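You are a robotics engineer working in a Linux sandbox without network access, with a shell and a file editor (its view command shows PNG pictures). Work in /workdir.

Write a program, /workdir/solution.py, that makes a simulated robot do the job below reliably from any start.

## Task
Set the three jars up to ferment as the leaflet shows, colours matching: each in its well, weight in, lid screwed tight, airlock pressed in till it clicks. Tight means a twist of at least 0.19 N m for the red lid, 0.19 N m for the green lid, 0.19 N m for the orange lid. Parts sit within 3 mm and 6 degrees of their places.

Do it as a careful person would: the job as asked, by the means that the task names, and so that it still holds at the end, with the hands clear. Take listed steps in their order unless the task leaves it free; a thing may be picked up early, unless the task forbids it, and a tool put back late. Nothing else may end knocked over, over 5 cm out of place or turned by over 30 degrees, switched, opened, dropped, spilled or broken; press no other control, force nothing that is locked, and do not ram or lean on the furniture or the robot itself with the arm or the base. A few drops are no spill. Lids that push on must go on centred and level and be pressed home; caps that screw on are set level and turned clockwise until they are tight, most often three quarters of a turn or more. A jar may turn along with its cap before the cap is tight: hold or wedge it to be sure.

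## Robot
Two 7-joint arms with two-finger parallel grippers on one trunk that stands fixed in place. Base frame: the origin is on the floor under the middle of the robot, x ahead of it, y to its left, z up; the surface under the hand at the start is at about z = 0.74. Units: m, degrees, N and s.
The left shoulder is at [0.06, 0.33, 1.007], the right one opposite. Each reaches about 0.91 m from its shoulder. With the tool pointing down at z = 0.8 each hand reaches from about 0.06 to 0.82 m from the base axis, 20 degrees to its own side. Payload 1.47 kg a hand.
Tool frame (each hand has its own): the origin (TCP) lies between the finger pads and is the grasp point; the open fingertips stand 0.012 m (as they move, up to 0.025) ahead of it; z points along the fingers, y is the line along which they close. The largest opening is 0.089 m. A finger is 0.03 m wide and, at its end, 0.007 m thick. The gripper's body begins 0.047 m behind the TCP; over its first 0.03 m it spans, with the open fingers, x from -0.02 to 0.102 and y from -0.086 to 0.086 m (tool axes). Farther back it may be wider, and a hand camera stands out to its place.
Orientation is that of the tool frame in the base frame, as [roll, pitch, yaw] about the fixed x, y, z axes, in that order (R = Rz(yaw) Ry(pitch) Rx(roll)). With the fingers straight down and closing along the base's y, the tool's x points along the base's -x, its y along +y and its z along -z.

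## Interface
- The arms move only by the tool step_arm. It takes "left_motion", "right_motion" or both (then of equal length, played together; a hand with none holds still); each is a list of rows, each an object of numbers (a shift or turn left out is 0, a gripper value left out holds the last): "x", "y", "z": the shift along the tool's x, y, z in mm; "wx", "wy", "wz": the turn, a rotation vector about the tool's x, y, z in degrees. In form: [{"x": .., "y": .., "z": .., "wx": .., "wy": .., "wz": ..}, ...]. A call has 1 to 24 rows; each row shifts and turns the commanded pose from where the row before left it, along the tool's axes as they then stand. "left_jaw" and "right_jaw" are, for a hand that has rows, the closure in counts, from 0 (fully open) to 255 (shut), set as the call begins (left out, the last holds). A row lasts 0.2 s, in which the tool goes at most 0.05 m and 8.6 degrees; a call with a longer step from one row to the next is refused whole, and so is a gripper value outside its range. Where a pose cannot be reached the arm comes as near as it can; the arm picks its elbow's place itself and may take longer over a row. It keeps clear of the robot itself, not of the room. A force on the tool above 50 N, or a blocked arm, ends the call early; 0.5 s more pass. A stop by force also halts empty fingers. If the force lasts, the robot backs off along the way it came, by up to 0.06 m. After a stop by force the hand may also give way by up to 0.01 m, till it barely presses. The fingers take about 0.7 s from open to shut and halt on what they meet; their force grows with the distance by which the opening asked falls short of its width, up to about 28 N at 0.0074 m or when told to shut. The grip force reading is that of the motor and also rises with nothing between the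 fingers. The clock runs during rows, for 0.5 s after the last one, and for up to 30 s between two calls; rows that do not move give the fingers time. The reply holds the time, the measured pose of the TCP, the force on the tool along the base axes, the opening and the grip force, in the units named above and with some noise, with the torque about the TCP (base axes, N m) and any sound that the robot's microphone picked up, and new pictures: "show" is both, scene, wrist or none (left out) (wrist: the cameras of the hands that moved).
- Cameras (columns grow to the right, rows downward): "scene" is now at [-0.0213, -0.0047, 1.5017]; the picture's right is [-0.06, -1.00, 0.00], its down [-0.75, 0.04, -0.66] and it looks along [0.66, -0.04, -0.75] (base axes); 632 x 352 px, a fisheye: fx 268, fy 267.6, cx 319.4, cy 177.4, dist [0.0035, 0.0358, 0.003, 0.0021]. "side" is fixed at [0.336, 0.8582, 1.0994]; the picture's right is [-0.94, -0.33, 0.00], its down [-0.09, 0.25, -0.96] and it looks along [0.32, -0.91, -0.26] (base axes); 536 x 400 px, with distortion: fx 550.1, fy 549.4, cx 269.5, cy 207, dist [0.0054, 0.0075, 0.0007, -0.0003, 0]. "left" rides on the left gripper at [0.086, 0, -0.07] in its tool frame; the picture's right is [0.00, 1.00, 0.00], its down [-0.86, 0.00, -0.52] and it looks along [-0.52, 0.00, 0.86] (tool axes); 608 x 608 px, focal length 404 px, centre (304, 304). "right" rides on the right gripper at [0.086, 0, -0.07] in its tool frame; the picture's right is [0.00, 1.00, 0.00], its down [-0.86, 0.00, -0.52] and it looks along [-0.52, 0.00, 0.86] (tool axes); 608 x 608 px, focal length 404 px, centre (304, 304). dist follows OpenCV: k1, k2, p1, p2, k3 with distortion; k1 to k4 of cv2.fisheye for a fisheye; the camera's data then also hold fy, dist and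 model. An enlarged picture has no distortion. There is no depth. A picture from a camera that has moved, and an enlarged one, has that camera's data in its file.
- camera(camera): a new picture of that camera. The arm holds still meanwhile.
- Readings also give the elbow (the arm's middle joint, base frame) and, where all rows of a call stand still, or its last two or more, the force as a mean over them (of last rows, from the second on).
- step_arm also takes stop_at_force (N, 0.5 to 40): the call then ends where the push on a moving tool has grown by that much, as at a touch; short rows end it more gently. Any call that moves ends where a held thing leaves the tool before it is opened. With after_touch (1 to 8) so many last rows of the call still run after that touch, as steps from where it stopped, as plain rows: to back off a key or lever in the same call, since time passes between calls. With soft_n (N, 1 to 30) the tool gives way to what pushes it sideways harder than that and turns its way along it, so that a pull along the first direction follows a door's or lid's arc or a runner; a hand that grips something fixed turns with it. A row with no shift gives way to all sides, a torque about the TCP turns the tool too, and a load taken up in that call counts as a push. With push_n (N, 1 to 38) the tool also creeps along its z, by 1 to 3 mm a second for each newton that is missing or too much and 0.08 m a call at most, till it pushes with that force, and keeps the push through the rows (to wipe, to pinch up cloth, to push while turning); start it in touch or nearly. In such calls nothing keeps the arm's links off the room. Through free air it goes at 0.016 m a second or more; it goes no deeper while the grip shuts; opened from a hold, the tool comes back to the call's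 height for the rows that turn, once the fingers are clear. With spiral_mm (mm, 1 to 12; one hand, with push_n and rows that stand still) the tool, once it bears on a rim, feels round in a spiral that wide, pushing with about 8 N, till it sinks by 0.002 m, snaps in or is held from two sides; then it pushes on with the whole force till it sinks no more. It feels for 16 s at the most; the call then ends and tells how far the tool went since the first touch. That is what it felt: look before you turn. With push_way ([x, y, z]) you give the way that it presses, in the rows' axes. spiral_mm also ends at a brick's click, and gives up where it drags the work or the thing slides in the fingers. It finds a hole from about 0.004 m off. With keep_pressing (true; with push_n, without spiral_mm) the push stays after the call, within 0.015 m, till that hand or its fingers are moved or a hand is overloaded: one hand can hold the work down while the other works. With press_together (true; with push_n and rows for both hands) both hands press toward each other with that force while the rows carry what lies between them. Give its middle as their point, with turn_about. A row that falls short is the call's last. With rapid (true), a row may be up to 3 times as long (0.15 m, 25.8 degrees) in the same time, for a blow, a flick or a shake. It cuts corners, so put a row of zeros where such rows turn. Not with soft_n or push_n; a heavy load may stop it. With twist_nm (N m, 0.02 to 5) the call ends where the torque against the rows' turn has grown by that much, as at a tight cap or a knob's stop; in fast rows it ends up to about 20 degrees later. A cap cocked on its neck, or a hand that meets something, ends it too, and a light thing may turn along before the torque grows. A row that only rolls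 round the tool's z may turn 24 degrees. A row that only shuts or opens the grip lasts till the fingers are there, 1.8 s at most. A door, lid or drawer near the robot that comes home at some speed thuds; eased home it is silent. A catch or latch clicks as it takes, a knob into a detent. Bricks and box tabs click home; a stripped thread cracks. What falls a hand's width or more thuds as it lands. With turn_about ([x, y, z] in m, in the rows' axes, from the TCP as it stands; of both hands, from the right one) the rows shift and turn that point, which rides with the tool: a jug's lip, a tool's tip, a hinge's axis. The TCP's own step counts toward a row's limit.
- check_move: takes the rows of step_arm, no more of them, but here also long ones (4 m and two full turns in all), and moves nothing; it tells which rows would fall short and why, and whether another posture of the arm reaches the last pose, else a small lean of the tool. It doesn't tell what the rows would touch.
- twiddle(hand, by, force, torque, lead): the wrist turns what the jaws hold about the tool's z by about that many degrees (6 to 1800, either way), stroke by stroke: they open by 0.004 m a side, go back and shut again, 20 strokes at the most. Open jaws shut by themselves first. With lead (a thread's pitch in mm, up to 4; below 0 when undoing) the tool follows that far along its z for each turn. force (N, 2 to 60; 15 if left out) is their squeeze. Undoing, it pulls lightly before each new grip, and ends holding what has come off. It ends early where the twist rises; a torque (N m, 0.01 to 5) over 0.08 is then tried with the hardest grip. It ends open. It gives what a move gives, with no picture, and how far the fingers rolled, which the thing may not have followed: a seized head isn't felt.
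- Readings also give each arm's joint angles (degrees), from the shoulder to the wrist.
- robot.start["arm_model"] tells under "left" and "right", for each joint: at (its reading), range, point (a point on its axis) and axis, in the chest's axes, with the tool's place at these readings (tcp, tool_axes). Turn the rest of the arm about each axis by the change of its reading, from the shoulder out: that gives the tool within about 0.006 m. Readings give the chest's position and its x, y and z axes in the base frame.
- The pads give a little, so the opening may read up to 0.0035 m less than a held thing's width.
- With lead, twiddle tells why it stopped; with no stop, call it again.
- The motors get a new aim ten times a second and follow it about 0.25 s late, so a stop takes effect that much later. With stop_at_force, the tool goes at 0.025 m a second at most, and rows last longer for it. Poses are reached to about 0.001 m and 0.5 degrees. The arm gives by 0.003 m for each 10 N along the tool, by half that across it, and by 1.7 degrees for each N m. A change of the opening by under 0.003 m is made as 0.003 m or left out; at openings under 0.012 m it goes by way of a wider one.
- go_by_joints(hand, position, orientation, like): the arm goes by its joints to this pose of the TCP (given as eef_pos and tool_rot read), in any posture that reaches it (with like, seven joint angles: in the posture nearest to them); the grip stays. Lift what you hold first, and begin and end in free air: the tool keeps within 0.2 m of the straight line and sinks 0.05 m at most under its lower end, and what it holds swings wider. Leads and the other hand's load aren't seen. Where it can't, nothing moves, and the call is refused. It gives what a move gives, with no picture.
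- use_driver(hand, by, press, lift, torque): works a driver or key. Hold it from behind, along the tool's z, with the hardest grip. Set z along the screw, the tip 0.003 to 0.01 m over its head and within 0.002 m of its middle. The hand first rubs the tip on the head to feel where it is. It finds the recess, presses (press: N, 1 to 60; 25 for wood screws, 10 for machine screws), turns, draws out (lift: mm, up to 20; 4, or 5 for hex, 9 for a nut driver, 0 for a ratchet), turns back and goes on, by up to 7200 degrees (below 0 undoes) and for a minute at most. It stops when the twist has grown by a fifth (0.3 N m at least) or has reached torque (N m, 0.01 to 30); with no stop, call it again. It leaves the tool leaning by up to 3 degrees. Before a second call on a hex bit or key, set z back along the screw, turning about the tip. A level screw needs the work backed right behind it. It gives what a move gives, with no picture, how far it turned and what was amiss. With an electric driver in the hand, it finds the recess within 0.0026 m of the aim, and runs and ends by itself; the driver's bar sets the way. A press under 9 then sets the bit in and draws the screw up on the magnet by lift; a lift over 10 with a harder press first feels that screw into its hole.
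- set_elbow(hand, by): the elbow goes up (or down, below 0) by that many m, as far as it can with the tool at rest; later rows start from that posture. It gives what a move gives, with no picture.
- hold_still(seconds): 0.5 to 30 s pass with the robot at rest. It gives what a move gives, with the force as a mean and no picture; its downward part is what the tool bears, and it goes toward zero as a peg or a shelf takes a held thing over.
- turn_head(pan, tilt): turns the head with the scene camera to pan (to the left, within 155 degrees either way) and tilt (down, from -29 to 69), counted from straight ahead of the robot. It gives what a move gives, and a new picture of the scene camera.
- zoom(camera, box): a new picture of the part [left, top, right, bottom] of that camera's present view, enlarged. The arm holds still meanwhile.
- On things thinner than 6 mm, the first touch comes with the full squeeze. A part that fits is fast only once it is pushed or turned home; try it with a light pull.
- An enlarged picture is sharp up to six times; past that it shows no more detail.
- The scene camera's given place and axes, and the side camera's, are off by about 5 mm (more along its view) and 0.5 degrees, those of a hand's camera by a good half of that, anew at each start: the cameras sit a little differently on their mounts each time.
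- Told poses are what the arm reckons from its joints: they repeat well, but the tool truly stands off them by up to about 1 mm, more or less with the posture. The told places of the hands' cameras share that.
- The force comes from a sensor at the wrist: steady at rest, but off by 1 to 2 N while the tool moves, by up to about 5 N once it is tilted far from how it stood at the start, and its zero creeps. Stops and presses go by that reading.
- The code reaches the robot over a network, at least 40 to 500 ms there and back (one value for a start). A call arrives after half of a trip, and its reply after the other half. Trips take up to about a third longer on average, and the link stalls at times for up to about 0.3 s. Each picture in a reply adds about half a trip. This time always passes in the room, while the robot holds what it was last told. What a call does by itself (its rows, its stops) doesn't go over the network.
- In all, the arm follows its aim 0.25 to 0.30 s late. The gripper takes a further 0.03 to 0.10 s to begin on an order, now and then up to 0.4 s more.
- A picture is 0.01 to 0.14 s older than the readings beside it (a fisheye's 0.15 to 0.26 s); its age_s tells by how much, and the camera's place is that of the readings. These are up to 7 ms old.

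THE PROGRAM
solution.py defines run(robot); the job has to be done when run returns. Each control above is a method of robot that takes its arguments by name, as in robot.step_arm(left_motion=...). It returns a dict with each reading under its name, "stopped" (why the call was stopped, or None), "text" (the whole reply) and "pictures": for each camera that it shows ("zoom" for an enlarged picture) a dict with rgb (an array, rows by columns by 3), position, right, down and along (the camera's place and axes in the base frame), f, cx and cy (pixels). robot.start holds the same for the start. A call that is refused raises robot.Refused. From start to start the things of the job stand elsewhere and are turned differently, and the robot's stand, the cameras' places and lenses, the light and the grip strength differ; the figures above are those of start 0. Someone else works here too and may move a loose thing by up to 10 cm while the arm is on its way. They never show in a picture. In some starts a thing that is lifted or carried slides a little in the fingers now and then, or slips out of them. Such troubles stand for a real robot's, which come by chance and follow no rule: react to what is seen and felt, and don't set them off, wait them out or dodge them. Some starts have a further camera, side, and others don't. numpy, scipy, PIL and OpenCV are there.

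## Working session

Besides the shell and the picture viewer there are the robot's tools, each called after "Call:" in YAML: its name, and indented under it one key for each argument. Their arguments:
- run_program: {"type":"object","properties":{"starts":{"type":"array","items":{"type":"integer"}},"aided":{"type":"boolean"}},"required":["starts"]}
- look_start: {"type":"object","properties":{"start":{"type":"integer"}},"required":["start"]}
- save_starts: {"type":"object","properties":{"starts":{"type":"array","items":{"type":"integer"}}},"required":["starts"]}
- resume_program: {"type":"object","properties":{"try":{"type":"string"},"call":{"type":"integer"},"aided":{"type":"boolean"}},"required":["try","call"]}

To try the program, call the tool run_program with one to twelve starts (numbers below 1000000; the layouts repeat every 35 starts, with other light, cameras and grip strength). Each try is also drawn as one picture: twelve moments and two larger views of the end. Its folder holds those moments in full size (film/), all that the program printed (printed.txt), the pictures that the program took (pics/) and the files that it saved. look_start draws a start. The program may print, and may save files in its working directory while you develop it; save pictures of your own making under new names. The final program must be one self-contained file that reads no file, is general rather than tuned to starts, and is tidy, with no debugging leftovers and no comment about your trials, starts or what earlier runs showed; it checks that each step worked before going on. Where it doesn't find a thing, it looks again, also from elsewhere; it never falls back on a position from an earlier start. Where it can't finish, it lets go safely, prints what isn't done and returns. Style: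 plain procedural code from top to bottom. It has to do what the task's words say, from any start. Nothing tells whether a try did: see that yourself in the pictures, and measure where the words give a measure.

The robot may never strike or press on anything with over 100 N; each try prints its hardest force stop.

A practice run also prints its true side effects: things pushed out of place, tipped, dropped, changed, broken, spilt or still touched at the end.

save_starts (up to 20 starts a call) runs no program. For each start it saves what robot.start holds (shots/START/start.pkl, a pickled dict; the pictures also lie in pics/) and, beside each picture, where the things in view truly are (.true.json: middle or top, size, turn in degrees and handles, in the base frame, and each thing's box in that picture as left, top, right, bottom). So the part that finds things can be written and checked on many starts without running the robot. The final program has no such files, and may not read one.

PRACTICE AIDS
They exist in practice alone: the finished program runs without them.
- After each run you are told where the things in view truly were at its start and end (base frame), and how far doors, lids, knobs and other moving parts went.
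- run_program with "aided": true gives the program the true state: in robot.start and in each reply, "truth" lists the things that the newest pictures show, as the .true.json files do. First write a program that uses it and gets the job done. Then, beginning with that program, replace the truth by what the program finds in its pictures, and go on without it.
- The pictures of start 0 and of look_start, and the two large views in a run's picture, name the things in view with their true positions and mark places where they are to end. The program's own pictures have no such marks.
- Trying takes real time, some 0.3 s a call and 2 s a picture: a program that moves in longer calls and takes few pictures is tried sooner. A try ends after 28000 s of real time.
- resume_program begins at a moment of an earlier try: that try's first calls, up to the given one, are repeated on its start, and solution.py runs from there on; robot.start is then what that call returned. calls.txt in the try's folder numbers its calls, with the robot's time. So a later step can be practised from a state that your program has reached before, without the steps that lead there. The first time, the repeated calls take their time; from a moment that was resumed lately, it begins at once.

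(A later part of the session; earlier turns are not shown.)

```bash
cd /workdir/dev; cat p5_steps.py
```

```text
# ------------------------------------------------------------------------------------- the steps

# Each step is a look, which tells whether the part is as it should be, and the work that gets it there.
ATTEMPTS = 14
# The twist that a lid is given, well over the 0.19 N m that it needs, and the push that keeps its jar from turning.
TWIST, HOLD_DOWN = 0.27, 20.0
# How far the hand aims below a lid that it turns or lets go of, so that the jar does not rock and jolt its weight.
STEADYING = 0.0045 * UP
# The opening that frees a weight's knob and still fits into a jar's mouth.
MOUTH_GAP = 0.0168
LID_DOWN = RIM - 0.012


def jar_of(thing):
    return state["things"]["jar", thing["colour"]]


def sight_jar(picture, jar):
    """Tells whether the open jar stands in its well, and notes just where."""
    mouth = refind(picture, dict(jar, kind="mouth", foot=at(well_of(jar), TABLE + WELL_FLOOR), axis=UP), 0.02)
    if mouth["score"] < 0.35 or mouth["support"] < LIKELY or abs(mouth["foot"][2] - TABLE - WELL_FLOOR) > 0.005:
        return False
    jar.update(foot=levelled(picture, mouth, TABLE + WELL_FLOOR)["foot"], axis=UP, lost=False)
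    return True


def jar_is_set(jar):
    """Tells whether the jar stands in its well; if not, notes just where the well is."""
    picture = overlook(worker(jar), well_of(jar))
    if sight_jar(picture, jar):
        return True
    ring = refind(picture, state["wells"][jar["colour"]], 0.012)
    if ring["support"] > 0.8:
        state["wells"][jar["colour"]].update(levelled(picture, ring, TABLE + BOARD_TOP))
    return False


def set_jar(jar):
    hand, floor = fetch(jar), TABLE + WELL_FLOOR
    seat(hand, jar, well_of(jar), TABLE + BOARD_TOP + 0.008, (floor - 0.02, floor + 0.012), 0.003, 7.0)
    release(hand, FULL_GAP)


def weight_is_in(weight):
    """Tells whether the weight lies knob up in the middle of its jar."""
    jar = jar_of(weight)
    picture = overlook(worker(weight), jar["foot"])
    if not sight_jar(picture, jar):
        raise Trouble("its jar is not seen in its well")
    pose = refind(picture, dict(weight, foot=jar["foot"] + VEG_TOP * UP, axis=UP), 0.008)
    weight["there"] = pose["score"] > 0.65 and pose["support"] > LIKELY
    if weight["there"]:
        weight.update(foot=levelled(picture, pose, jar["foot"][2] + VEG_TOP)["foot"], axis=UP, lost=False)
    return weight["there"] and apart(weight["foot"], jar["foot"]) < min(0.0013 + 0.0002 * weight["shifts"], 0.0023)


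def knob_depth(lean):
    """The lowest height of the TCP at which the fingers can open inside a jar's mouth."""
    return RIM + 0.0045 + 0.015 * math.sin(math.radians(lean))


def centre_weight(hand, weight, jar):
    """Shifts a weight inside its jar: with the rim between the fingers, the back of the inner one pushes the knob."""
    off, radial, gap = weight["foot"] - jar["foot"], bearing(hand, jar["foot"]), 0.026
    turn = (math.degrees(math.atan2(off[1], off[0])) - radial) % 180 - 90
    for share, lean in itertools.product(np.linspace(1, 0, 7), range(10)):
        heading = radial + share * turn
        outward = way(heading + 90) * np.sign(off @ way(heading + 90))
        by_knob, by_wall = (jar["foot"] + (radius + gap / 2) * outward for radius in (KNOB_WIDTH / 2 + 0.007, 0.0185))
        if in_reach(hand, at(by_wall, ceiling()), heading, lean, 0.640):
            break
    tip, top = fingertip(gap), jar["foot"][2] + VEG_TOP + WEIGHT_HEIGHT
    go_over(hand, at(by_knob - attitude(heading, lean) @ tip, ceiling()), heading, lean, gap=gap)
    if lower(hand, top + 0.004, tip, 3) > top + 0.006:
        raise Trouble("the fingers met something")
    move(hand, at(by_wall, top + 0.004), point=tip, step=0.002, free=False)
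    depth = lower(hand, top - 0.004, tip, 6, step=0.002)
    if depth < top - 0.0015:
        move(hand, at(by_knob, depth), point=tip, step=0.001, free=False)
        move(hand, at((by_knob + by_wall) / 2, depth), point=tip, step=0.001, free=False)
        weight["shifts"] += 1
    release(hand, gap, RIM + 0.02)


def put_weight_in(weight):
    """Lowers the weight into its jar by the knob; one that lies in it already is shifted to the middle."""
    jar = jar_of(weight)
    if weight["there"]:
        return centre_weight(worker(weight), weight, jar)
    hand = fetch(weight)
    foot, axis = weight["held"]
    home = max(jar["foot"][2] + VEG_TOP + 0.0005, knob_depth(righting_lean(axis)) + foot @ axis)
    seat(hand, weight, jar["foot"], RIM + 0.006, (home, home + 0.005), 0.001)
    release(hand, MOUTH_GAP, RIM + 0.02)


def sight_lid(picture, lid):
    """Tells whether the lid is on its jar, and notes how it sits."""
    poses = [dict(lid, foot=at(jar_of(lid)["foot"], z), axis=UP) for z in (LID_DOWN, LID_DOWN + 0.006, RIM)]
    pose = search([picture], poses, grid(0.025, 0.001))
    if pose["score"] < 0.55:
        return False
    lid.update(fit([picture], pose, across(UP)), lost=False)
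    return lid["support"] > LIKELY


def lid_is_tight(lid):
    """Tells whether the lid has taken the full twist and sits level and all the way down."""
    jar = jar_of(lid)
    picture = overlook(worker(lid), jar["foot"])
    lid["there"] = sight_lid(picture, lid)
    if not lid["there"] and not sight_jar(picture, jar):
        raise Trouble("its jar is not seen in its well")
    return lid["there"] and lid.get("twisted", False) and lid["foot"][2] < LID_DOWN + 0.003 and upright(lid)


def regrip(hand, point, place, heading):
    """Lets go of the lid and takes it anew at this heading. Gives the force and twist that are read with no load."""
    set_gap(hand, 0.074)
    move(hand, place, heading, point=point, turn=8.4)
    call("hold_still", seconds=0.8)
    zero = load(hand, point)
    if abs(set_gap(hand, 0.0) - 2 * LID_RADIUS) > 0.004:
        raise Trouble("the fingers did not close on it")
    return zero


def tighten(hand, point, place):
    """Presses the jar into its well, so that it holds, and turns the lid in small steps. Tells if it got tight."""
    zero = regrip(hand, point, place, bearing(hand, place) + 25)
    move(hand, place - 0.01 * UP, point=point, step=0.003, free=False)
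    twists, tight = [], False
    while not tight and len(twists) < 16:
        give = GIVE * ((load(hand, point) - zero)[:3] - HOLD_DOWN * UP)
        goal = np.clip(place_of(hand, point) + give, place - [0.008, 0.008, 0.02], place + 0.008)
        move(hand, goal, state[hand]["heading"] - 3.5, point=point, turn=2.0, free=False)
        twists.append((load(hand, point) - zero)[3])
        tight = sum(twists[-2:]) / 2 >= TWIST
    move(hand, place - STEADYING, state[hand]["heading"] + 0.5, point=point, step=0.003, free=False)
    return tight or np.median(twists[-7:]) >= TWIST - 0.03


def screw_on(hand, lid, place):
    """Turns the lid clockwise in strokes, pressing lightly, until it stops and can be tightened."""
    point, radial = STANDING["lid"][0], bearing(hand, place)
    for _ in range(12):
        regrip(hand, point, place, radial + 45)
        move(hand, place - STEADYING, point=point, step=0.002, free=False)
        if move(hand, place - STEADYING - 0.001 * UP, radial - 45, point=point, free=False, twist_nm=0.1)["stopped"]:
            move(hand, place - STEADYING, point=point, step=0.002, free=False)
            if tighten(hand, point, place):
                lid["twisted"] = True
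                return
    raise Trouble("it does not get tight")


def screw_lid_on(lid):
    """Sets the lid level on its jar, unless it sits on the thread already, and screws it tight."""
    hand, jar = worker(lid), jar_of(lid)
    lid["twisted"] = False
    if lid["there"] and upright(lid) and lid["foot"][2] < RIM - 0.004:
        place, lean = lid["foot"], needed_lean(lid)
        heading = bearing(hand, place) + 45
        go_over(hand, at(place - attitude(heading, lean) @ STANDING["lid"][0], ceiling()), heading, lean, gap=0.074)
        if lower(hand, LID_DOWN, STANDING["lid"][0], 6) > LID_DOWN + 0.003:
            raise Trouble("the fingers met something")
    else:
        fetch(lid, lid["there"])
        place = place_of(hand, seat(hand, lid, jar["foot"], RIM + 0.005, (LID_DOWN + 0.001, RIM - 0.0035), 0.0012))
        lid.update(as_held(hand, lid))
        state["held"] = None
    screw_on(hand, lid, at(place, LID_DOWN))
    release(hand, 0.080)


def airlock_is_home(airlock):
    """Tells whether the airlock has clicked and stands in its lid; if not, notes just where the grommet is."""
    lid = state["things"]["lid", airlock["colour"]]
    state["top"] = LID_DOWN + 0.012 + AIRLOCK_HEIGHT
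    picture = overlook(worker(airlock), lid["foot"])
    seen = search([picture], [lid], grid(0.03, 0.001))
    hole = project(picture, seen["foot"] + LID_HEIGHT * UP + grid(0.006, 0.001))
    airlock["there"] = sample(picture["shows"][airlock["colour"]], hole[None]).mean() > 0.45
    if airlock["there"]:
        airlock.update(foot=lid["foot"] + 0.004 * UP, axis=UP, lost=False)
    elif apart(seen["foot"], jar_of(lid)["foot"]) < 0.01 and sight_lid(picture, lid):
        lid.update(levelled(picture, lid, LID_DOWN))
    else:
        raise Trouble("its lid is not seen in its place")
    return airlock["there"] and airlock.get("clicked", False)


def press_airlock_in(airlock):
    """Presses the airlock home in its grommet; one that stands in it already gets a harder push from above."""
    hand, lid, clicks = worker(airlock), state["things"]["lid", airlock["colour"]], state["clicks"]
    if airlock["there"]:
        heading, lean = bearing(hand, lid["foot"]), least_lean(hand, at(lid["foot"], ceiling()))
        corner, cap = fingertip(0.0) - [0.015 * min(1.0, lean / 3), 0.0, 0.0], airlock["foot"] + AIRLOCK_HEIGHT * UP
        go_over(hand, at(cap - attitude(heading, lean) @ corner, ceiling()), heading, lean, gap=0.0)
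        lower(hand, cap[2] - 0.008, corner, 3, step=0.002)
        most, gap = 42.0, 0.0
    else:
        fetch(airlock)
        home = (LID_DOWN + 0.007, LID_DOWN + 0.012)
        seat(hand, airlock, lid["foot"], LID_DOWN + LID_HEIGHT + 0.005, home, 0.003, 11.0)
        most, gap = 22.0, airlock["grip"]["opening"]
    if state["clicks"] == clicks:
        call("hold_still", seconds=0.5)
        height = place_of(hand)[2]
        press(hand, load(hand), most, 0.05)
        if place_of(hand)[2] < height - 0.02:
            raise Trouble("it is not in its grommet")
    airlock["clicked"] = state["clicks"] > clicks
    release(hand, gap)


STEPS = (
    ("jar", ("orange", "green", "red"), jar_is_set, set_jar, "is not in its well"),
    ("weight", ("red", "green", "orange"), weight_is_in, put_weight_in, "is not in its jar"),
    ("lid", ("red", "green", "orange"), lid_is_tight, screw_lid_on, "is not screwed tight"),
    ("airlock", ("red", "green", "orange"), airlock_is_home, press_airlock_in, "is not pressed in"),
)


def complete(thing, is_done, work):
    """Looks and works in turn until the part is as it should be."""
    troubled = False
    for attempt in range(ATTEMPTS + 1):
        try:
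            if troubled:
                recover()
            troubled = False
            if is_done(thing):
                thing["placed"] = True
                return
            if attempt < ATTEMPTS:
                work(thing)
        except Trouble as trouble:
            print(f"The {thing['colour']} {thing['kind']}: {trouble}.")
            troubled = True
    if troubled:
        recover()
    raise Trouble(f"the {thing['colour']} {thing['kind']} could not be placed")


def prepare(work, *given):
    """Does a piece of the preparation, and starts it anew after a trouble."""
    for _ in range(2):
        try:
            return work(*given)
        except Trouble as trouble:
            print(f"Starting this anew: {trouble}.")
            withdraw()
    return work(*given)


def withdraw():
    """Takes both hands clear of the work."""
    for hand in SIDE:
        try:
            park(hand)
        except Trouble as trouble:
            print(f"The {hand} hand could not be parked: {trouble}.")


def run(robot):
    """Looks the table over, takes the steps in the leaflet's order and tells what has been done."""
    state.update(robot=robot, reading=robot.start, hand="left", held=None, clicks=0, top=RIM + 0.008)
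    state.update(table={}, fixtures=[], mount={hand: np.zeros(6) for hand in SIDE})
    state["head shift"] = np.zeros(3)
    state["wells"] = {colour: new_thing("well", colour) for colour in COLOURS}
    state["things"] = {(kind, colour): new_thing(kind, colour)
                       for kind in ("lid", "airlock", "weight", "jar") for colour in COLOURS[::-1]}
    for hand in SIDE:
        (position, axes), (_, pitch, yaw) = measured(hand), reading(hand, "tool_rot")
        state[hand] = dict(position=position, axes=axes, heading=float(yaw), lean=-float(pitch))
    try:
        prepare(unfold)
        prepare(survey)
        prepare(calibrate, "right")
        prepare(find_stand)
        prepare(calibrate, "left")
        for kind, colours, is_done, work, _ in STEPS:
            for colour in colours:
                complete(state["things"][kind, colour], is_done, work)
            withdraw()
    except Trouble as trouble:
        print(f"Stopping: {trouble}.")
        withdraw()
    left = [f"the {colour} {kind} {fault}" for kind, colours, _, _, fault in STEPS for colour in colours
            if not state["things"][kind, colour]["placed"]]
    print("Not done: " + "; ".join(left) + "." if left else "All three jars are set up.")
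```

```bash
cd /workdir/dev; cat p3_finding.py; cat e15.py; cat build.sh; cat h.sh
```

```text
# --------------------------------------------------------------------------------------- finding

HEAD_TILES = ([145, 110, 335, 255], [305, 110, 495, 255])
# The support from which a fit is believed: of a thing that is partly hidden, and of one in plain view.
LIKELY, SURE = 0.4, 0.6


def new_thing(kind, colour):
    return {"kind": kind, "colour": colour, "foot": np.zeros(3), "axis": UP, "lost": True, "placed": False,
            "missed": [], "tried": [], "drags": 0, "shifts": 0}


def known(but=None):
    return [thing for thing in state["things"].values() if not thing["lost"] and thing is not but]


def well_of(thing):
    return state["wells"][thing["colour"]]["foot"]


def ceiling():
    """The height at which the TCP of an empty hand passes over everything."""
    return max([state["top"]] + [hull(thing)[:, 2].max() for thing in known(state["held"])]) + 0.042


def parking(hand):
    return np.array([0.42, 0.60 * SIDE[hand], 1.0])


def fly(hand, tcp, heading, lean, **options):
    """Takes an empty hand over everything to a place, drawing it in on the way where its reach requires that."""
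    aim, height = state[hand], ceiling()
    start = np.array([*aim["position"][:2], max(aim["position"][2], height), aim["heading"], aim["lean"]])
    end = np.array([*tcp[:2], max(tcp[2], height), heading, lean])
    via = (start + end) / 2
    if max(stretches(hand, start, end)) > 0.640:
        for _ in range(5):
            via[:3] -= 0.04 * way(bearing(hand, via))
            if max(stretches(hand, start, via, end)) <= 0.640:
                break
        travel(hand, via[:3], via[3], via[4], height, **options)
    travel(hand, tcp, heading, lean, height, **options)


def awkward(hand):
    """Whether the shoulder, the elbow or the wrist has come to bend the other way, so that the arm reaches less."""
    joints = reading(hand, "joint angles")
    return abs(joints[0]) > 90 or joints[3] < 20 or abs(joints[4]) > 135 or joints[5] < -25


def within_span(hand, place, z, most):
    """The point at this height over a place, moved to where the hand can stand well from the shoulder."""
    return at(SHOULDER[hand], z) + np.clip(apart(SHOULDER[hand], place), 0.32, most) * way(bearing(hand, place))


def unlock(hand):
    """Frees an arm that is at the end of a joint: it goes into its plain posture, high over where its hand is."""
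    place = within_span(hand, place_of(hand), 1.05, 0.6)
    swing_to(hand, place, bearing(hand, place), 0.0)


def park(hand):
    """Takes the hand out of the way, and the arm back into its plain posture."""
    place = parking(hand)
    if np.linalg.norm(place_of(hand) - place) > 0.02:
        try:
            fly(hand, place, bearing(hand, place), 0.0, step=0.045)
        except Trouble:
            unlock(hand)
            fly(hand, place, bearing(hand, place), 0.0, step=0.045)
    if awkward(hand):
        swing_to(hand, place, bearing(hand, place), 0.0)


def unfold():
    """Takes both arms from where they start into their plain posture, out of the head camera's way."""
    for hand in ("right", "left"):
        swing_to(hand, parking(hand), bearing(hand, parking(hand)), 0.0)


def go_over(hand, tcp, heading, lean, **options):
    """Makes this hand the working one, with the other out of the way, and takes it to a place."""
    park(OTHER[hand])
    state["hand"] = hand
    if awkward(hand):
        park(hand)
    fly(hand, tcp, heading, lean, **options)


def photograph(hand):
    return remounted(develop(call("camera", camera=hand)["pictures"][hand], hand), state["mount"][hand])


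def look_at(hand, place, aside=0.0):
    """A picture of a place and of a good 0.1 m around it."""
    tcp = within_span(hand, place, ceiling(), 0.78) + aside * way(bearing(hand, place) + 90)
    go_over(hand, tcp, bearing(hand, tcp), max(15.0, least_lean(hand, tcp)), gap=FULL_GAP)
    return photograph(hand)


def overlook(hand, place):
    """A picture from straight above a place."""
    camera, heading = at(place, ceiling() + 0.088), bearing(hand, place)
    lean = max(12.0, least_lean(hand, camera - attitude(heading, 12.0) @ CAMERA))
    go_over(hand, camera - attitude(heading, lean) @ CAMERA, heading, lean)
    return photograph(hand)


def outlooks():
    """Sets of pictures that cover the table, each from other places: from the head, then from the hands."""
    for pan in (0, 30, -30):
        for hand in SIDE:
            park(hand)
        call("turn_head", pan=pan, tilt=48)
        tiles = [develop(call("zoom", camera="scene", box=box)["pictures"]["zoom"], "scene") for box in HEAD_TILES]
        yield [dict(tile, position=tile["position"] + state["head shift"]) for tile in tiles]
    for hand in SIDE:
        yield [look_at(hand, (x, y * SIDE[hand])) for x, y in ((0.5, 0.45), (0.78, 0.45), (0.78, 0.12), (0.5, 0.12))]


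def credit(pose):
    """A sighting's score, less where it was sought in vain before, and for a jar on the board, whose wood is alike."""
    misses = sum(apart(middle(pose), place) < 0.04 for place in pose["missed"])
    on_board = any(apart(middle(pose), well["foot"]) < 0.08 for well in state["wells"].values())
    return pose["score"] * 0.6 ** misses * (0.7 if on_board and pose["kind"] == "jar" else 1.0)


def notice(pictures, thing, within=math.inf, least=0.3):
    """Takes the best sighting, within so many m of where the thing was, for its pose. Tells whether there is one."""
    found = [pose for picture in pictures for pose in sightings(picture, thing, known(thing))
             if credit(pose) > least and apart(middle(pose), middle(thing)) < within]
    if found:
        thing.update(max(found, key=credit), lost=False)
    return bool(found)


def leaflet_discs(picture):
    """Upright cylinders that hold the leaflet, which leans back from its lower edge."""
    mask = covered(picture, papers(picture), 0.0)
    edge = [seen_at(picture, np.array([column, np.flatnonzero(mask[:, column])[-1]]), TABLE)
            for column in np.flatnonzero(mask.any(0))[::20]]
    return [(max(x, 0.78) + back, y, 0.02, TABLE + 1.4 * back)
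            for x, y, _ in edge if x > 0.7 for back in (0.025, 0.07, 0.11, 0.15)]


def survey():
    """Finds the wells, then the parts, the plainest kinds first so that they are not taken for others."""
    wells = state["wells"].values()
    for number, pictures in enumerate(outlooks()):
        if number == 0:
            state["fixtures"] = [disc for picture in pictures for disc in leaflet_discs(picture)]
        for thing in [*wells, *state["things"].values()]:
            if thing["lost"]:
                notice(pictures, thing)
        if not any(thing["lost"] for thing in [*wells, *state["things"].values()]):
            break
    if any(well["lost"] for well in wells):
        raise Trouble("the wells are nowhere to be seen")
    # The weights are all alike: each is given to the jar on its side.
    weights = [state["things"]["weight", colour] for colour in COLOURS]
    weights.sort(key=lambda weight: apart(weight["foot"], SHOULDER["right"]))
    for weight, colour in zip(weights, COLOURS[::-1]):
        state["things"]["weight", colour] = dict(weight, colour=colour)


def calibrate(hand):
    """Works out from several views of the wells' rings where they are and how the hand's camera sits on its mount."""
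    wells = [state["wells"][colour] for colour in COLOURS]
    centre = at(wells[1]["foot"], 0.97) + [-0.075, 0.03 * SIDE[hand], 0.0]
    seen = []
    for aside, turn, lean in ((0.12, 0, 15), (0, -120, 0), (0, 0, 6), (0, 120, 0)):
        heading = bearing(hand, centre) + turn
        tcp = drawn_in(hand, centre + [0.0, aside * SIDE[hand], 0.0], heading, lean, 0.625)
        go_over(hand, tcp, heading, lean, turn=8.4)
        picture = photograph(hand)
        found = [refind(picture, well, 0.035) for well in wells]
        seen += [(picture, k, project(picture, ring["foot"])) for k, ring in enumerate(found) if ring["support"] > SURE]
    if len(seen) < 6:
        raise Trouble("the wells are not seen well enough")

    def centres(guess):
        return [at(guess[6:], TABLE + BOARD_TOP) + k * WELL_PITCH * way(guess[8]) for k in (-1, 0, 1)]

    def misses(guess):
        return np.concatenate([project(remounted(picture, guess[:6]), centres(guess)[k]) - pixel
                               for picture, k, pixel in seen])

    x, y, _ = wells[2]["foot"] - wells[0]["foot"]
    first = [0, 0, 0, 0, 0, 0, *wells[1]["foot"][:2], math.degrees(math.atan2(y, x))]
    scales = [0.001] * 3 + [0.005] * 3 + [0.001, 0.001, 1]
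    solved = least_squares(misses, first, x_scale=scales, loss="soft_l1", f_scale=0.5).x
    state["mount"][hand] = solved[:6]
    shift = centres(solved)[1] - wells[1]["foot"]
    state["head shift"] = state["head shift"] + shift
    state["fixtures"] = [(x + shift[0], y + shift[1], radius, top) for x, y, radius, top in state["fixtures"]]
    for thing in known():
        thing["foot"] = thing["foot"] + shift
    for well, place in zip(wells, centres(solved)):
        well["foot"] = place


def find_stand():
    """Looks at the airlocks from above, where the leaflet is not behind them, and notes their stand as a fixture."""
    airlocks = [thing for thing in known() if thing["kind"] == "airlock"]
    if airlocks:
        picture = look_at("right", max(airlocks, key=credit)["foot"])
        airlocks = [state["things"]["airlock", colour] for colour in COLOURS]
        feet = [airlock["foot"] for airlock in airlocks if notice([picture], airlock, least=0.45) and upright(airlock)]
        for first, second in itertools.combinations(feet, 2):
            state["fixtures"] += [(x, y, 0.034, TABLE + BOARD_TOP) for x, y, _ in np.linspace(first, second, 4)]


def keep_track(picture, but):
    """Brings the places of the other loose things in the picture up to date."""
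    for thing in known(but):
        if not thing["placed"] and in_view(picture, project(picture, middle(thing)), 40):
            pose = search([picture], [thing], grid(0.02, 0.001))
            if pose["score"] > 0.45:
                thing.update(pose)
            else:
                notice([picture], thing, 0.13, 0.5)


def perched(picture, thing):
    """Tells whether a weight or a lid has come to lie on top of a jar, and notes just where."""
    for jar in known(thing):
        if jar["kind"] == "jar" and jar["placed"] and thing["kind"] in ("weight", "lid"):
            pose = refind(picture, dict(thing, foot=at(jar["foot"], RIM), axis=UP), 0.03)
            if pose["score"] > 0.55 and pose["support"] > SURE and abs(pose["foot"][2] - RIM) < 0.01:
                thing.update(pose)
                return True
    return False


def locate(hand, thing):
    """Looks at the thing from near by, and from two more sides unless it plainly stands. Tells if it is there."""
    picture, before = look_at(hand, middle(thing)), thing["axis"]
    if perched(picture, thing):
        return True
    if notice([picture], thing, 0.16):
        keep_track(picture, thing)
        pose = fit([picture], thing)
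        plain = pose["support"] > (LIKELY if thing["kind"] == "jar" else SURE)
        if plain and upright(thing) and abs(pose["foot"][2] - thing["foot"][2]) < 0.008:
            thing.update(levelled(picture, pose, thing["foot"][2]))
            return True
        pose = study([look_at(hand, middle(thing), aside) for aside in (0.05, -0.05)], thing)
        if thing["kind"] == "lid" and abs(before[2]) < 0.3 and pose["axis"] @ before < -0.7:
            # On its edge a lid looks much the same both ways round, so it is taken to face as it did.
            pose = posed(pose, middle(pose), -pose["axis"])
        if max(pose["score"], pose["support"]) > 0.35:
            thing.update(pose)
            return True
    thing["missed"].append(middle(thing))
    thing["lost"] = True
    return False


def find(thing):
    """Looks for the thing where it was last, and then all over the table."""
    if not thing["lost"] and locate(taker(thing), thing):
        return
    for pictures in outlooks():
        for _ in range(2):
            if notice(pictures, thing) and locate(taker(thing), thing):
                return
    thing["missed"] = []
    raise Trouble("it is nowhere to be seen")
def _run(robot):
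    restore(robot,'right')
    for t in state['things'].values(): t.update(tried=[],drags=0,shifts=0)
    go_on(*WHAT.split(',')); withdraw()
#!/bin/bash
cd /workdir/dev
cat p1_motion.py p2_vision.py p3_finding.py p4_handling.py p5_steps.py > final.py
if [ "$1" = final ]; then cp final.py ../solution.py; else cat final.py logger.py tail.py $@ > ../solution.py; fi
python3 -m py_compile ../solution.py && wc -l ../solution.py
#!/bin/bash
# headline log of a run
grep -E '^#' /workdir/runs/$1/log.txt | grep -vE "${2:-XXXX}" | sed -E 's/([ \[-])0\./\1./g; s/ +/ /g; s/^# //; s/true tilt/tt/' | cut -c1-${3:-150}
```

```bash
cd /workdir/dev; cat p2_vision.py; cat logger.py | head -120
```

```text
# ---------------------------------------------------------------------------------------- seeing

# A thing is a dict of kind, colour, foot and axis. Its shape is a list of convex turned parts:
# (radius, height above the foot) pairs, and the look of that part, with {} for the thing's colour.
RING = [(0.0429, 0.0)], "{}"
BAND = [(0.032, 0.074), (0.032, 0.081)], "{} jar"
GLASS = [(0.0309, 0.005), (0.0309, 0.087), (0.0266, 0.108)], "grey"
DISC = [(0.0194, 0.0), (0.02055, 0.0012), (0.02055, 0.0088), (0.0194, 0.010)], "glass"
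SKIRT = [(0.03025, 0.0), (0.03025, 0.0158)], "{}"
GROMMET = [(0.0104, 0.016), (0.0104, 0.020)], "dark"
CAP = [(0.0165, 0.075), (0.0165, 0.081), (0.0145, 0.083)], "{}"
SHAPE = {
    "well": [RING, ([(0.036, 0.0002)], None)],
    "jar": [([(0.026, 0.004), (0.026, 0.068)], "{} jar"), BAND],
    "mouth": [GLASS, ([(0.024, 0.070)], None)],
    "weight": [DISC, ([(0.007, 0.010), (0.007, 0.022)], "glass")],
    "lid": [SKIRT, GROMMET],
    "airlock": [CAP, ([(0.014, 0.038), (0.014, 0.075)], "white"), ([(0.008, 0.016), (0.008, 0.038)], "white"),
                ([(0.0045, 0.0), (0.0045, 0.016)], "white")],
}
EDGES = {"well": [RING], "jar": [BAND], "mouth": [GLASS], "weight": [DISC], "lid": [SKIRT, GROMMET], "airlock": [CAP]}
OUTLINE_POINTS = 90
# The tilts at which a thing comes to rest, each with the height of its foot above the table.
RESTS = {
    "well": [(0, BOARD_TOP)],
    "jar": [(0, 0.0), (90, JAR_RADIUS), (36, 0.023)],
    "weight": [(0, 0.0), (90, 0.021), (139, 0.021), (180, 0.022)],
    "lid": [(0, 0.0), (90, LID_RADIUS), (180, 0.020)],
    "airlock": [(0, AIRLOCK_FOOT), (88, 0.014)],
}


def ramp(values, low, high):
    return np.clip((values - low) / (high - low), 0.0, 1.0)


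def develop(taken, camera):
    """Adds to a picture how much each pixel has of each look, judged against the colour of the table."""
    picture = {key: np.array(taken[key], float) for key in ("position", "right", "down", "along", "f", "cx", "cy")}
    smooth = cv2.GaussianBlur(taken["rgb"].astype(np.float32), (0, 0), 0.8)
    if camera not in state["table"]:
        lit = smooth[smooth[..., 1] > 0.6 * np.median(smooth[..., 1])]
        blue = np.log((lit[:, 2] + 6) / (lit[:, 0] + 6))
        state["table"][camera] = np.median(lit[abs(blue - np.percentile(blue, 80)) < 0.12], 0)
    r, g, b = np.moveaxis(np.log((smooth + 6) / (state["table"][camera] + 6)), -1, 0)
    light, warm, yellow = g, r - g, g - b
    # Where the red channel is overexposed it is taken to be as strong as the rest of the hue suggests.
    warm = warm + np.maximum(0.85 * yellow - warm, 0) * ramp(smooth[..., 0], 245, 252)
    picture["hue"] = smooth / state["table"][camera] @ np.array([[0, 1, 0], [0.3, -1, 1], [0, 0, -1]], np.float32)
    wood = ramp(abs(warm - 0.48), 0.11, 0.07) * ramp(yellow, 0.33, 0.42)
    pale = ramp(yellow + np.maximum(warm, 0), 0.36, 0.27)
    picture["shows"] = {
        "red": ramp(warm - yellow, 0.35, 0.75),
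        "green": ramp(yellow - 1.5 * warm, 0.4, 0.8),
        "orange": ramp(np.minimum(warm, yellow + 0.05), 0.53, 0.66),
        "red jar": ramp(warm - yellow, 0.03, 0.18) * ramp(yellow - 0.15 * warm, 0.19, 0.12),
        "green jar": ramp(yellow, 0.17, 0.25) * ramp(yellow - warm, 0.02, 0.1) * ramp(warm, 0.37, 0.27),
        "orange jar": ramp(warm - 0.5 * yellow, 0.16, 0.3) * ramp(yellow - 0.15 * warm, 0.09, 0.16) * (1 - wood),
        "glass": ramp(yellow - warm, 0.04, 0.10) * pale * ramp(light, -0.65, -0.4),
        "grey": ramp(light, -0.1, -0.35) * ramp(warm, 0.5, 0.35) * ramp(yellow, 0.45, 0.3),
        "white": ramp(light, 0.0, 0.2) * ramp(warm, 0.03, 0.08) * ramp(warm + yellow, 0.75, 0.55),
        "dark": ramp(np.maximum(r, g), -0.15, -0.6),
    }
    return picture


def remounted(picture, mount):
    """The picture with its camera shifted and turned, in the camera's own axes."""
    axes = np.stack([picture["right"], picture["down"], picture["along"]], 1)
    right, down, along = (axes @ Rotation.from_rotvec(mount[3:]).as_matrix()).T
    return dict(picture, position=picture["position"] + axes @ mount[:3], right=right, down=down, along=along)


def project(picture, points):
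    ray = points - picture["position"]
    depth = np.maximum(ray @ picture["along"], 0.02)
    flat = np.stack([ray @ picture["right"], ray @ picture["down"]], -1) / depth[..., None]
    return flat * picture["f"] + [picture["cx"], picture["cy"]]


def in_view(picture, pixels, margin):
    return ((pixels > margin) & (pixels < np.array(picture["hue"].shape[1::-1]) - margin)).all(-1)


def sample(image, pixels):
    return cv2.remap(image, (pixels - 0.5).astype(np.float32), None, cv2.INTER_LINEAR)


def across(axis):
    """Two unit vectors square to the axis and to each other."""
    first = np.cross(axis, [0.6, 0.8, 0.01] if abs(axis[2]) > 0.5 else UP)
    first /= np.linalg.norm(first)
    return np.array([first, np.cross(axis, first)])


def surface(thing, profile, count=72):
    angles = np.arange(count) * 2 * np.pi / count
    outward = np.stack([np.cos(angles), np.sin(angles)], 1) @ across(thing["axis"])
    return np.concatenate([thing["foot"] + height * thing["axis"] + radius * outward for radius, height in profile])


def middle(thing):
    """The middle of a thing's main part."""
    return thing["foot"] + thing["axis"] * np.mean([height for _, height in SHAPE[thing["kind"]][0][0]])


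def upright(thing):
    return thing["axis"][2] > math.cos(math.radians(5))


def rings(thing):
    """The thing's outer shape as (radius, height) pairs."""
    if thing["kind"] == "jar":
        return [(JAR_RADIUS, 0.0), (JAR_RADIUS, 0.044), (JAR_RADIUS, 0.087), (0.027, JAR_HEIGHT)]
    return [ring for profile, _ in SHAPE[thing["kind"]] for ring in profile]


def hull(thing):
    return surface(thing, rings(thing), 16)


def likeness(picture, thing, shifts):
    """How well the picture shows the thing, from 0 to 1, at each of these shifts of its place."""
    centre = project(picture, middle(thing))
    spots = project(picture, middle(thing) + shifts)
    if not in_view(picture, spots, -40).any():
        return np.zeros(len(shifts))
    pieces = []
    for part in SHAPE[thing["kind"]]:
        points, look = surface(thing, part[0], 24), part[1] and part[1].format(thing["colour"])
        staves = [points[[k, (k + 1) % 24, 24 + k, 24 + (k + 1) % 24]] for k in range(24)] if part is BAND else [points]
        nearness = points.mean(0) @ (picture["position"] - middle(thing))
        pieces += [(nearness, project(picture, stave) - centre, look) for stave in staves]
    looks = list(dict.fromkeys([None] + [look for _, _, look in pieces]))
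    size = max(np.abs(corners).max() for _, corners, _ in pieces)
    scale = min(1.0, 40 / size)
    border = int(size * scale / 6) + 2
    half = int(size * scale) + border + 1
    drawing = np.zeros((2 * half + 1, 2 * half + 1), np.uint8)
    for _, corners, look in sorted(pieces, key=lambda piece: piece[0]):
        outline = cv2.convexHull(np.round((corners * scale + half) * 16).astype(np.int32))
        cv2.fillConvexPoly(drawing, outline, looks.index(look), shift=4)
    spots = np.clip(spots, -200, 850) * scale
    corner = spots.min(0) - half - 1
    window = np.array([[scale, 0, scale / 2 - corner[0]], [0, scale, scale / 2 - corner[1]]])
    extent = tuple(int(v) for v in spots.max(0) - corner + half + 3)
    answers = []
    for number, look in enumerate(looks):
        inside = (drawing == number).astype(np.float32)
        if look and inside.sum() > 0.04 * np.count_nonzero(drawing):
            around = cv2.dilate(inside, cv2.getStructuringElement(cv2.MORPH_ELLIPSE, (2 * border + 1,) * 2)) - inside
            seen = cv2.warpAffine(picture["shows"][look], window, extent)
            answers.append(cv2.matchTemplate(seen, inside / inside.sum() - around / around.sum(), cv2.TM_CCORR))
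    return sample(np.mean(answers[:1] + answers, 0), (spots - corner - half + 0.5)[:, None])[:, 0]


def grid(half, step, axes=np.eye(3)[:2]):
    line = np.arange(-round(half / step), round(half / step) + 1) * step
    return np.stack(np.meshgrid(*[line] * len(axes)), -1).reshape(-1, len(axes)) @ axes


def search(pictures, poses, shifts):
    """The pose, with one of the shifts, that the pictures show best. It comes with its score."""
    best = None
    for pose in poses:
        scores = np.mean([likeness(picture, pose, shifts) for picture in pictures], 0)
        scores *= 1.0 if upright(pose) else 0.85
        if best is None or scores.max() > best["score"]:
            best = dict(pose, foot=pose["foot"] + shifts[scores.argmax()], score=float(scores.max()))
    return best


def posed(thing, place, axis):
    """The thing with the middle of its main part at this place."""
    thing = dict(thing, axis=axis)
    return dict(thing, foot=thing["foot"] + place - middle(thing))


def seen_at(picture, pixel, z):
    """The point at this height that a pixel shows."""
    flat = (pixel - [picture["cx"], picture["cy"]]) / picture["f"]
    ray = picture["along"] + flat @ [picture["right"], picture["down"]]
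    return picture["position"] + ray * (z - picture["position"][2]) / ray[2]


def resting_poses(thing, picture, pixel, rests, floor=TABLE, step=20):
    """The thing in each of these rests and in every direction, at this spot of the picture."""
    poses = []
    for tilt, height in rests:
        for heading in range(0, 360, step) if tilt % 180 else [0]:
            axis = UP * math.cos(math.radians(tilt)) + way(heading) * math.sin(math.radians(tilt))
            z = middle(dict(thing, foot=UP * (floor + height), axis=axis))[2]
            poses.append(posed(thing, seen_at(picture, pixel, z), axis))
    return poses


def on_table(point):
    return 0.27 < point[0] < 1.02 and abs(point[1]) < 0.66


def pixels_per_metre(picture):
    return picture["f"] / (picture["position"][2] - TABLE)


def papers(picture):
    """The outlines of the large white patches."""
    white = (picture["shows"]["white"] > 0.5).astype(np.uint8)
    outlines = cv2.findContours(white, cv2.RETR_EXTERNAL, cv2.CHAIN_APPROX_NONE)[0]
    return [outline for outline in outlines if cv2.contourArea(outline) > (0.07 * pixels_per_metre(picture)) ** 2]


def covered(picture, outlines, margin):
    """A mask of the outlines' hulls, widened by so many m on the table."""
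    mask = np.zeros(picture["hue"].shape[:2], np.float32)
    for outline in outlines:
        corners = cv2.convexHull(outline.astype(np.int32))
        cv2.fillConvexPoly(mask, corners, 1.0)
        cv2.polylines(mask, [corners], True, 1.0, 1 + int(2 * margin * pixels_per_metre(picture)))
    return mask


def sightings(picture, thing, others):
    """The places where the picture shows something like the thing, but for the others and the leaflet's drawings."""
    taken = covered(picture, [project(picture, hull(other)) for other in others], 0.0)
    paper = covered(picture, papers(picture), 0.006)
    reach, found = int(0.02 * pixels_per_metre(picture)), []
    look = SHAPE[thing["kind"]][0][1].format(thing["colour"])
    crowd = cv2.GaussianBlur(picture["shows"][look] * (1 - taken), (0, 0), reach / 2)
    peaks = (crowd > 0.06) & (crowd >= cv2.dilate(crowd, np.ones((2 * reach + 1,) * 2, np.uint8)))
    pixels = cv2.connectedComponentsWithStats(peaks.astype(np.uint8))[3][1:]
    for pixel, rest in itertools.product(pixels, RESTS[thing["kind"]]):
        poses = resting_poses(thing, picture, pixel, [rest])
        if not on_table(middle(poses[0])):
            continue
        pose = search([picture], poses, grid(0.048 if thing["kind"] == "well" else 0.03, 0.002))
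        if pose["score"] > 0.25:
            poses = resting_poses(thing, picture, project(picture, middle(pose)), [rest])
            pose = search([picture], poses, grid(0.012, 0.001))
            spots = project(picture, np.array([[middle(pose), at(pose["foot"], TABLE + 0.01)]]))
            if pose["score"] > 0.35 and sample(taken, spots)[0, 0] + sample(paper, spots)[0, 1] < 0.5:
                found.append(pose)
    return found


def find_edges(picture, thing, part, reach):
    """Pairs points of a part's outline with the edges that lie within so many pixels across it."""
    points = surface(thing, part[0])
    corners = cv2.convexHull(project(picture, points).astype(np.float32), returnPoints=False)[:, 0]
    loop = points[np.append(corners, corners[0])]
    lengths = np.append(0, np.cumsum(np.linalg.norm(np.diff(project(picture, loop), axis=0), axis=1)))
    rows = np.arange(OUTLINE_POINTS)
    points = np.stack([np.interp(rows * lengths[-1] / OUTLINE_POINTS, lengths, column) for column in loop.T], 1)
    pixels = project(picture, points)
    normals = (np.roll(pixels, -1, 0) - np.roll(pixels, 1, 0)) @ [[0, -1], [1, 0]]
    normals /= np.linalg.norm(normals, axis=1, keepdims=True)
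    steps = np.arange(-reach - 3, reach + 3.1, 0.5)
    lines = pixels[:, None] + steps[:, None] * normals[:, None]
    hues, own = sample(picture["hue"], lines), sample(picture["shows"][part[1].format(thing["colour"])], lines)
    change = np.linalg.norm(hues[:, 7:-3] - hues[:, 3:-7], axis=2)
    ends = own[:, :-10] - own[:, 10:]
    best = 1 + (change * (0.1 + np.maximum(ends, 0)))[:, 1:-1].argmax(1)
    for _ in range(2):
        best = np.clip(best + np.argmax([change[rows, best + k] for k in (-1, 0, 1)], 0) - 1, 1, change.shape[1] - 2)
    before, peak, after = (change[rows, best + k] for k in (-1, 0, 1))
    fine = 0.5 * (before - after) / np.minimum(before + after - 2 * peak, -1e-6)
    edges = pixels + (steps[best + 5] + 0.5 * np.clip(fine, -1, 1))[:, None] * normals
    clear = (peak > 0.025) & (peak >= np.maximum(before, after)) & (ends[rows, best] > 0.15)
    clear &= in_view(picture, pixels, reach + 4)
    return points[clear], normals[clear], edges[clear]


def fit(pictures, thing, turns=(), reaches=(10, 5, 2)):
    """Shifts and turns the thing till its outline lies on the pictures' edges. Support is the share of it that does."""
    turns = 30 * np.reshape(turns, (-1, 3))
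    for reach in reaches:
        pairs = [(picture, *find_edges(picture, thing, part, reach))
                 for picture in pictures for part in EDGES[thing["kind"]]]
        if sum(len(points) for _, points, _, _ in pairs) < 12:
            return dict(thing, support=0.0)
        centre = middle(thing)

        def misses(change):
            shift, turn = change[:3], change[3:] @ turns
            return np.concatenate([
                ((project(picture, points + shift + np.cross(turn, points - centre)) - edges) * normals).sum(1)
                for picture, points, normals, edges in pairs])

        solved = least_squares(misses, np.zeros(3 + len(turns)), loss="cauchy", f_scale=reach / 6, x_scale=0.001)
        thing = posed(thing, centre + solved.x[:3], Rotation.from_rotvec(solved.x[3:] @ turns).apply(thing["axis"]))
    return dict(thing, support=np.count_nonzero(abs(solved.fun) < 0.8) / OUTLINE_POINTS / len(pairs))


def refind(picture, thing, spread):
    """The thing as the picture shows it, within so many m of where it is thought to be."""
    pose = search([picture], [thing], grid(spread, 0.001))
    fits = [fit([picture], pose, (), reaches) for reaches in ((10, 5, 2), (4, 2))]
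    return max(fits, key=lambda fitted: fitted["support"])


def levelled(picture, thing, z):
    """The thing moved along the line of sight till its foot is at this height."""
    place = seen_at(picture, project(picture, middle(thing)), middle(thing)[2] + z - thing["foot"][2])
    return posed(thing, place, thing["axis"])


def afloat(thing):
    """How far the thing's lowest point is from a surface that could bear it."""
    floors = np.array([0.0, BOARD_TOP, {"jar": WELL_FLOOR, "airlock": AIRLOCK_FOOT}.get(thing["kind"], 0.0)])
    return np.abs(hull(thing)[:, 2].min() - TABLE - floors).min()


def study(pictures, thing):
    """Works out from two views how a thing lies that is not plainly upright."""
    pixel, found = project(pictures[0], middle(thing)), []
    for floor in (TABLE, TABLE + BOARD_TOP):
        for rest in RESTS[thing["kind"]]:
            pose = search(pictures, resting_poses(thing, pictures[0], pixel, [rest], floor, 10), grid(0.012, 0.001))
            found.append((pose["score"], pose))
            for turns, doubt in (((), 0.0), (across(pose["axis"]), 0.04)):
                fitted = search(pictures, [fit(pictures, pose, turns, (12, 8, 5, 2))], np.zeros((1, 3)))
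                merit = fitted["score"] + 0.3 * fitted["support"] - doubt - 20 * max(afloat(fitted) - 0.003, 0)
                found.append((merit, fitted))
    pose = max(found, key=lambda pair: pair[0])[1]
    return levelled(pictures[0], pose, pose["foot"][2] + max(0.0, TABLE - hull(pose)[:, 2].min()))


# ---- development only
import pickle, os
np.set_printoptions(precision=4,suppress=True,linewidth=200)
LOGF=open('log.txt','w'); PICS=[]
def log(*a): LOGF.write(' '.join(map(str,a))+'\n'); LOGF.flush()
class Proxy:
    def __init__(s,r): s.r=r; s.start=r.start; s.Refused=r.Refused; s.n=0; s.truth=r.start.get('truth')
    def __getattr__(s,name):
        def f(**kw):
            s.n+=1
            try: r=getattr(s.r,name)(**kw)
            except Exception as e: log(s.n,name,'REFUSED',e); raise
            if r.get('truth'): s.truth=r['truth']
            h=kw.get('hand') or ('left' if 'left_motion' in kw else 'right' if 'right_motion' in kw else None)
            ex=[l[:260].replace("the commanded pose now lies on the row's line, as far along as the tool got",'') for l in r['text'].split('\n') if not l.startswith(('left_','right_','chest','head','t:','stops so far')) and 'joints allow' not in l and 'times; it has' not in l]
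            j=lambda v:' '.join(map(str,v))
            if h and h+'_eef_pos' in r: log(s.n,r['t'],h[0],j(r[h+'_eef_pos']),'|',j(r[h+'_tool_rot']),'F',j(r[h+'_contact_force']),'T',j(r[h+'_wrist_torque']),'g',r[h+'_finger_gap'],'q',j(int(x) for x in r[h+'_joint angles']),*ex)
            elif name!='camera': log(s.n,name,*ex)
            return r
        return f
def true(name,near=None):
    c=[t for t in state['robot'].truth if t['name']==name]
    if near is not None: c.sort(key=lambda t:apart(t['centre'],near))
    return c[0]
def logtruth(*names):
    for t in state['robot'].truth:
        if any(n in t['name'] for n in names): log('   TRUE',t['name'],t['centre'],t['yaw'],t['tilt'],t['foot_top_z'])
```

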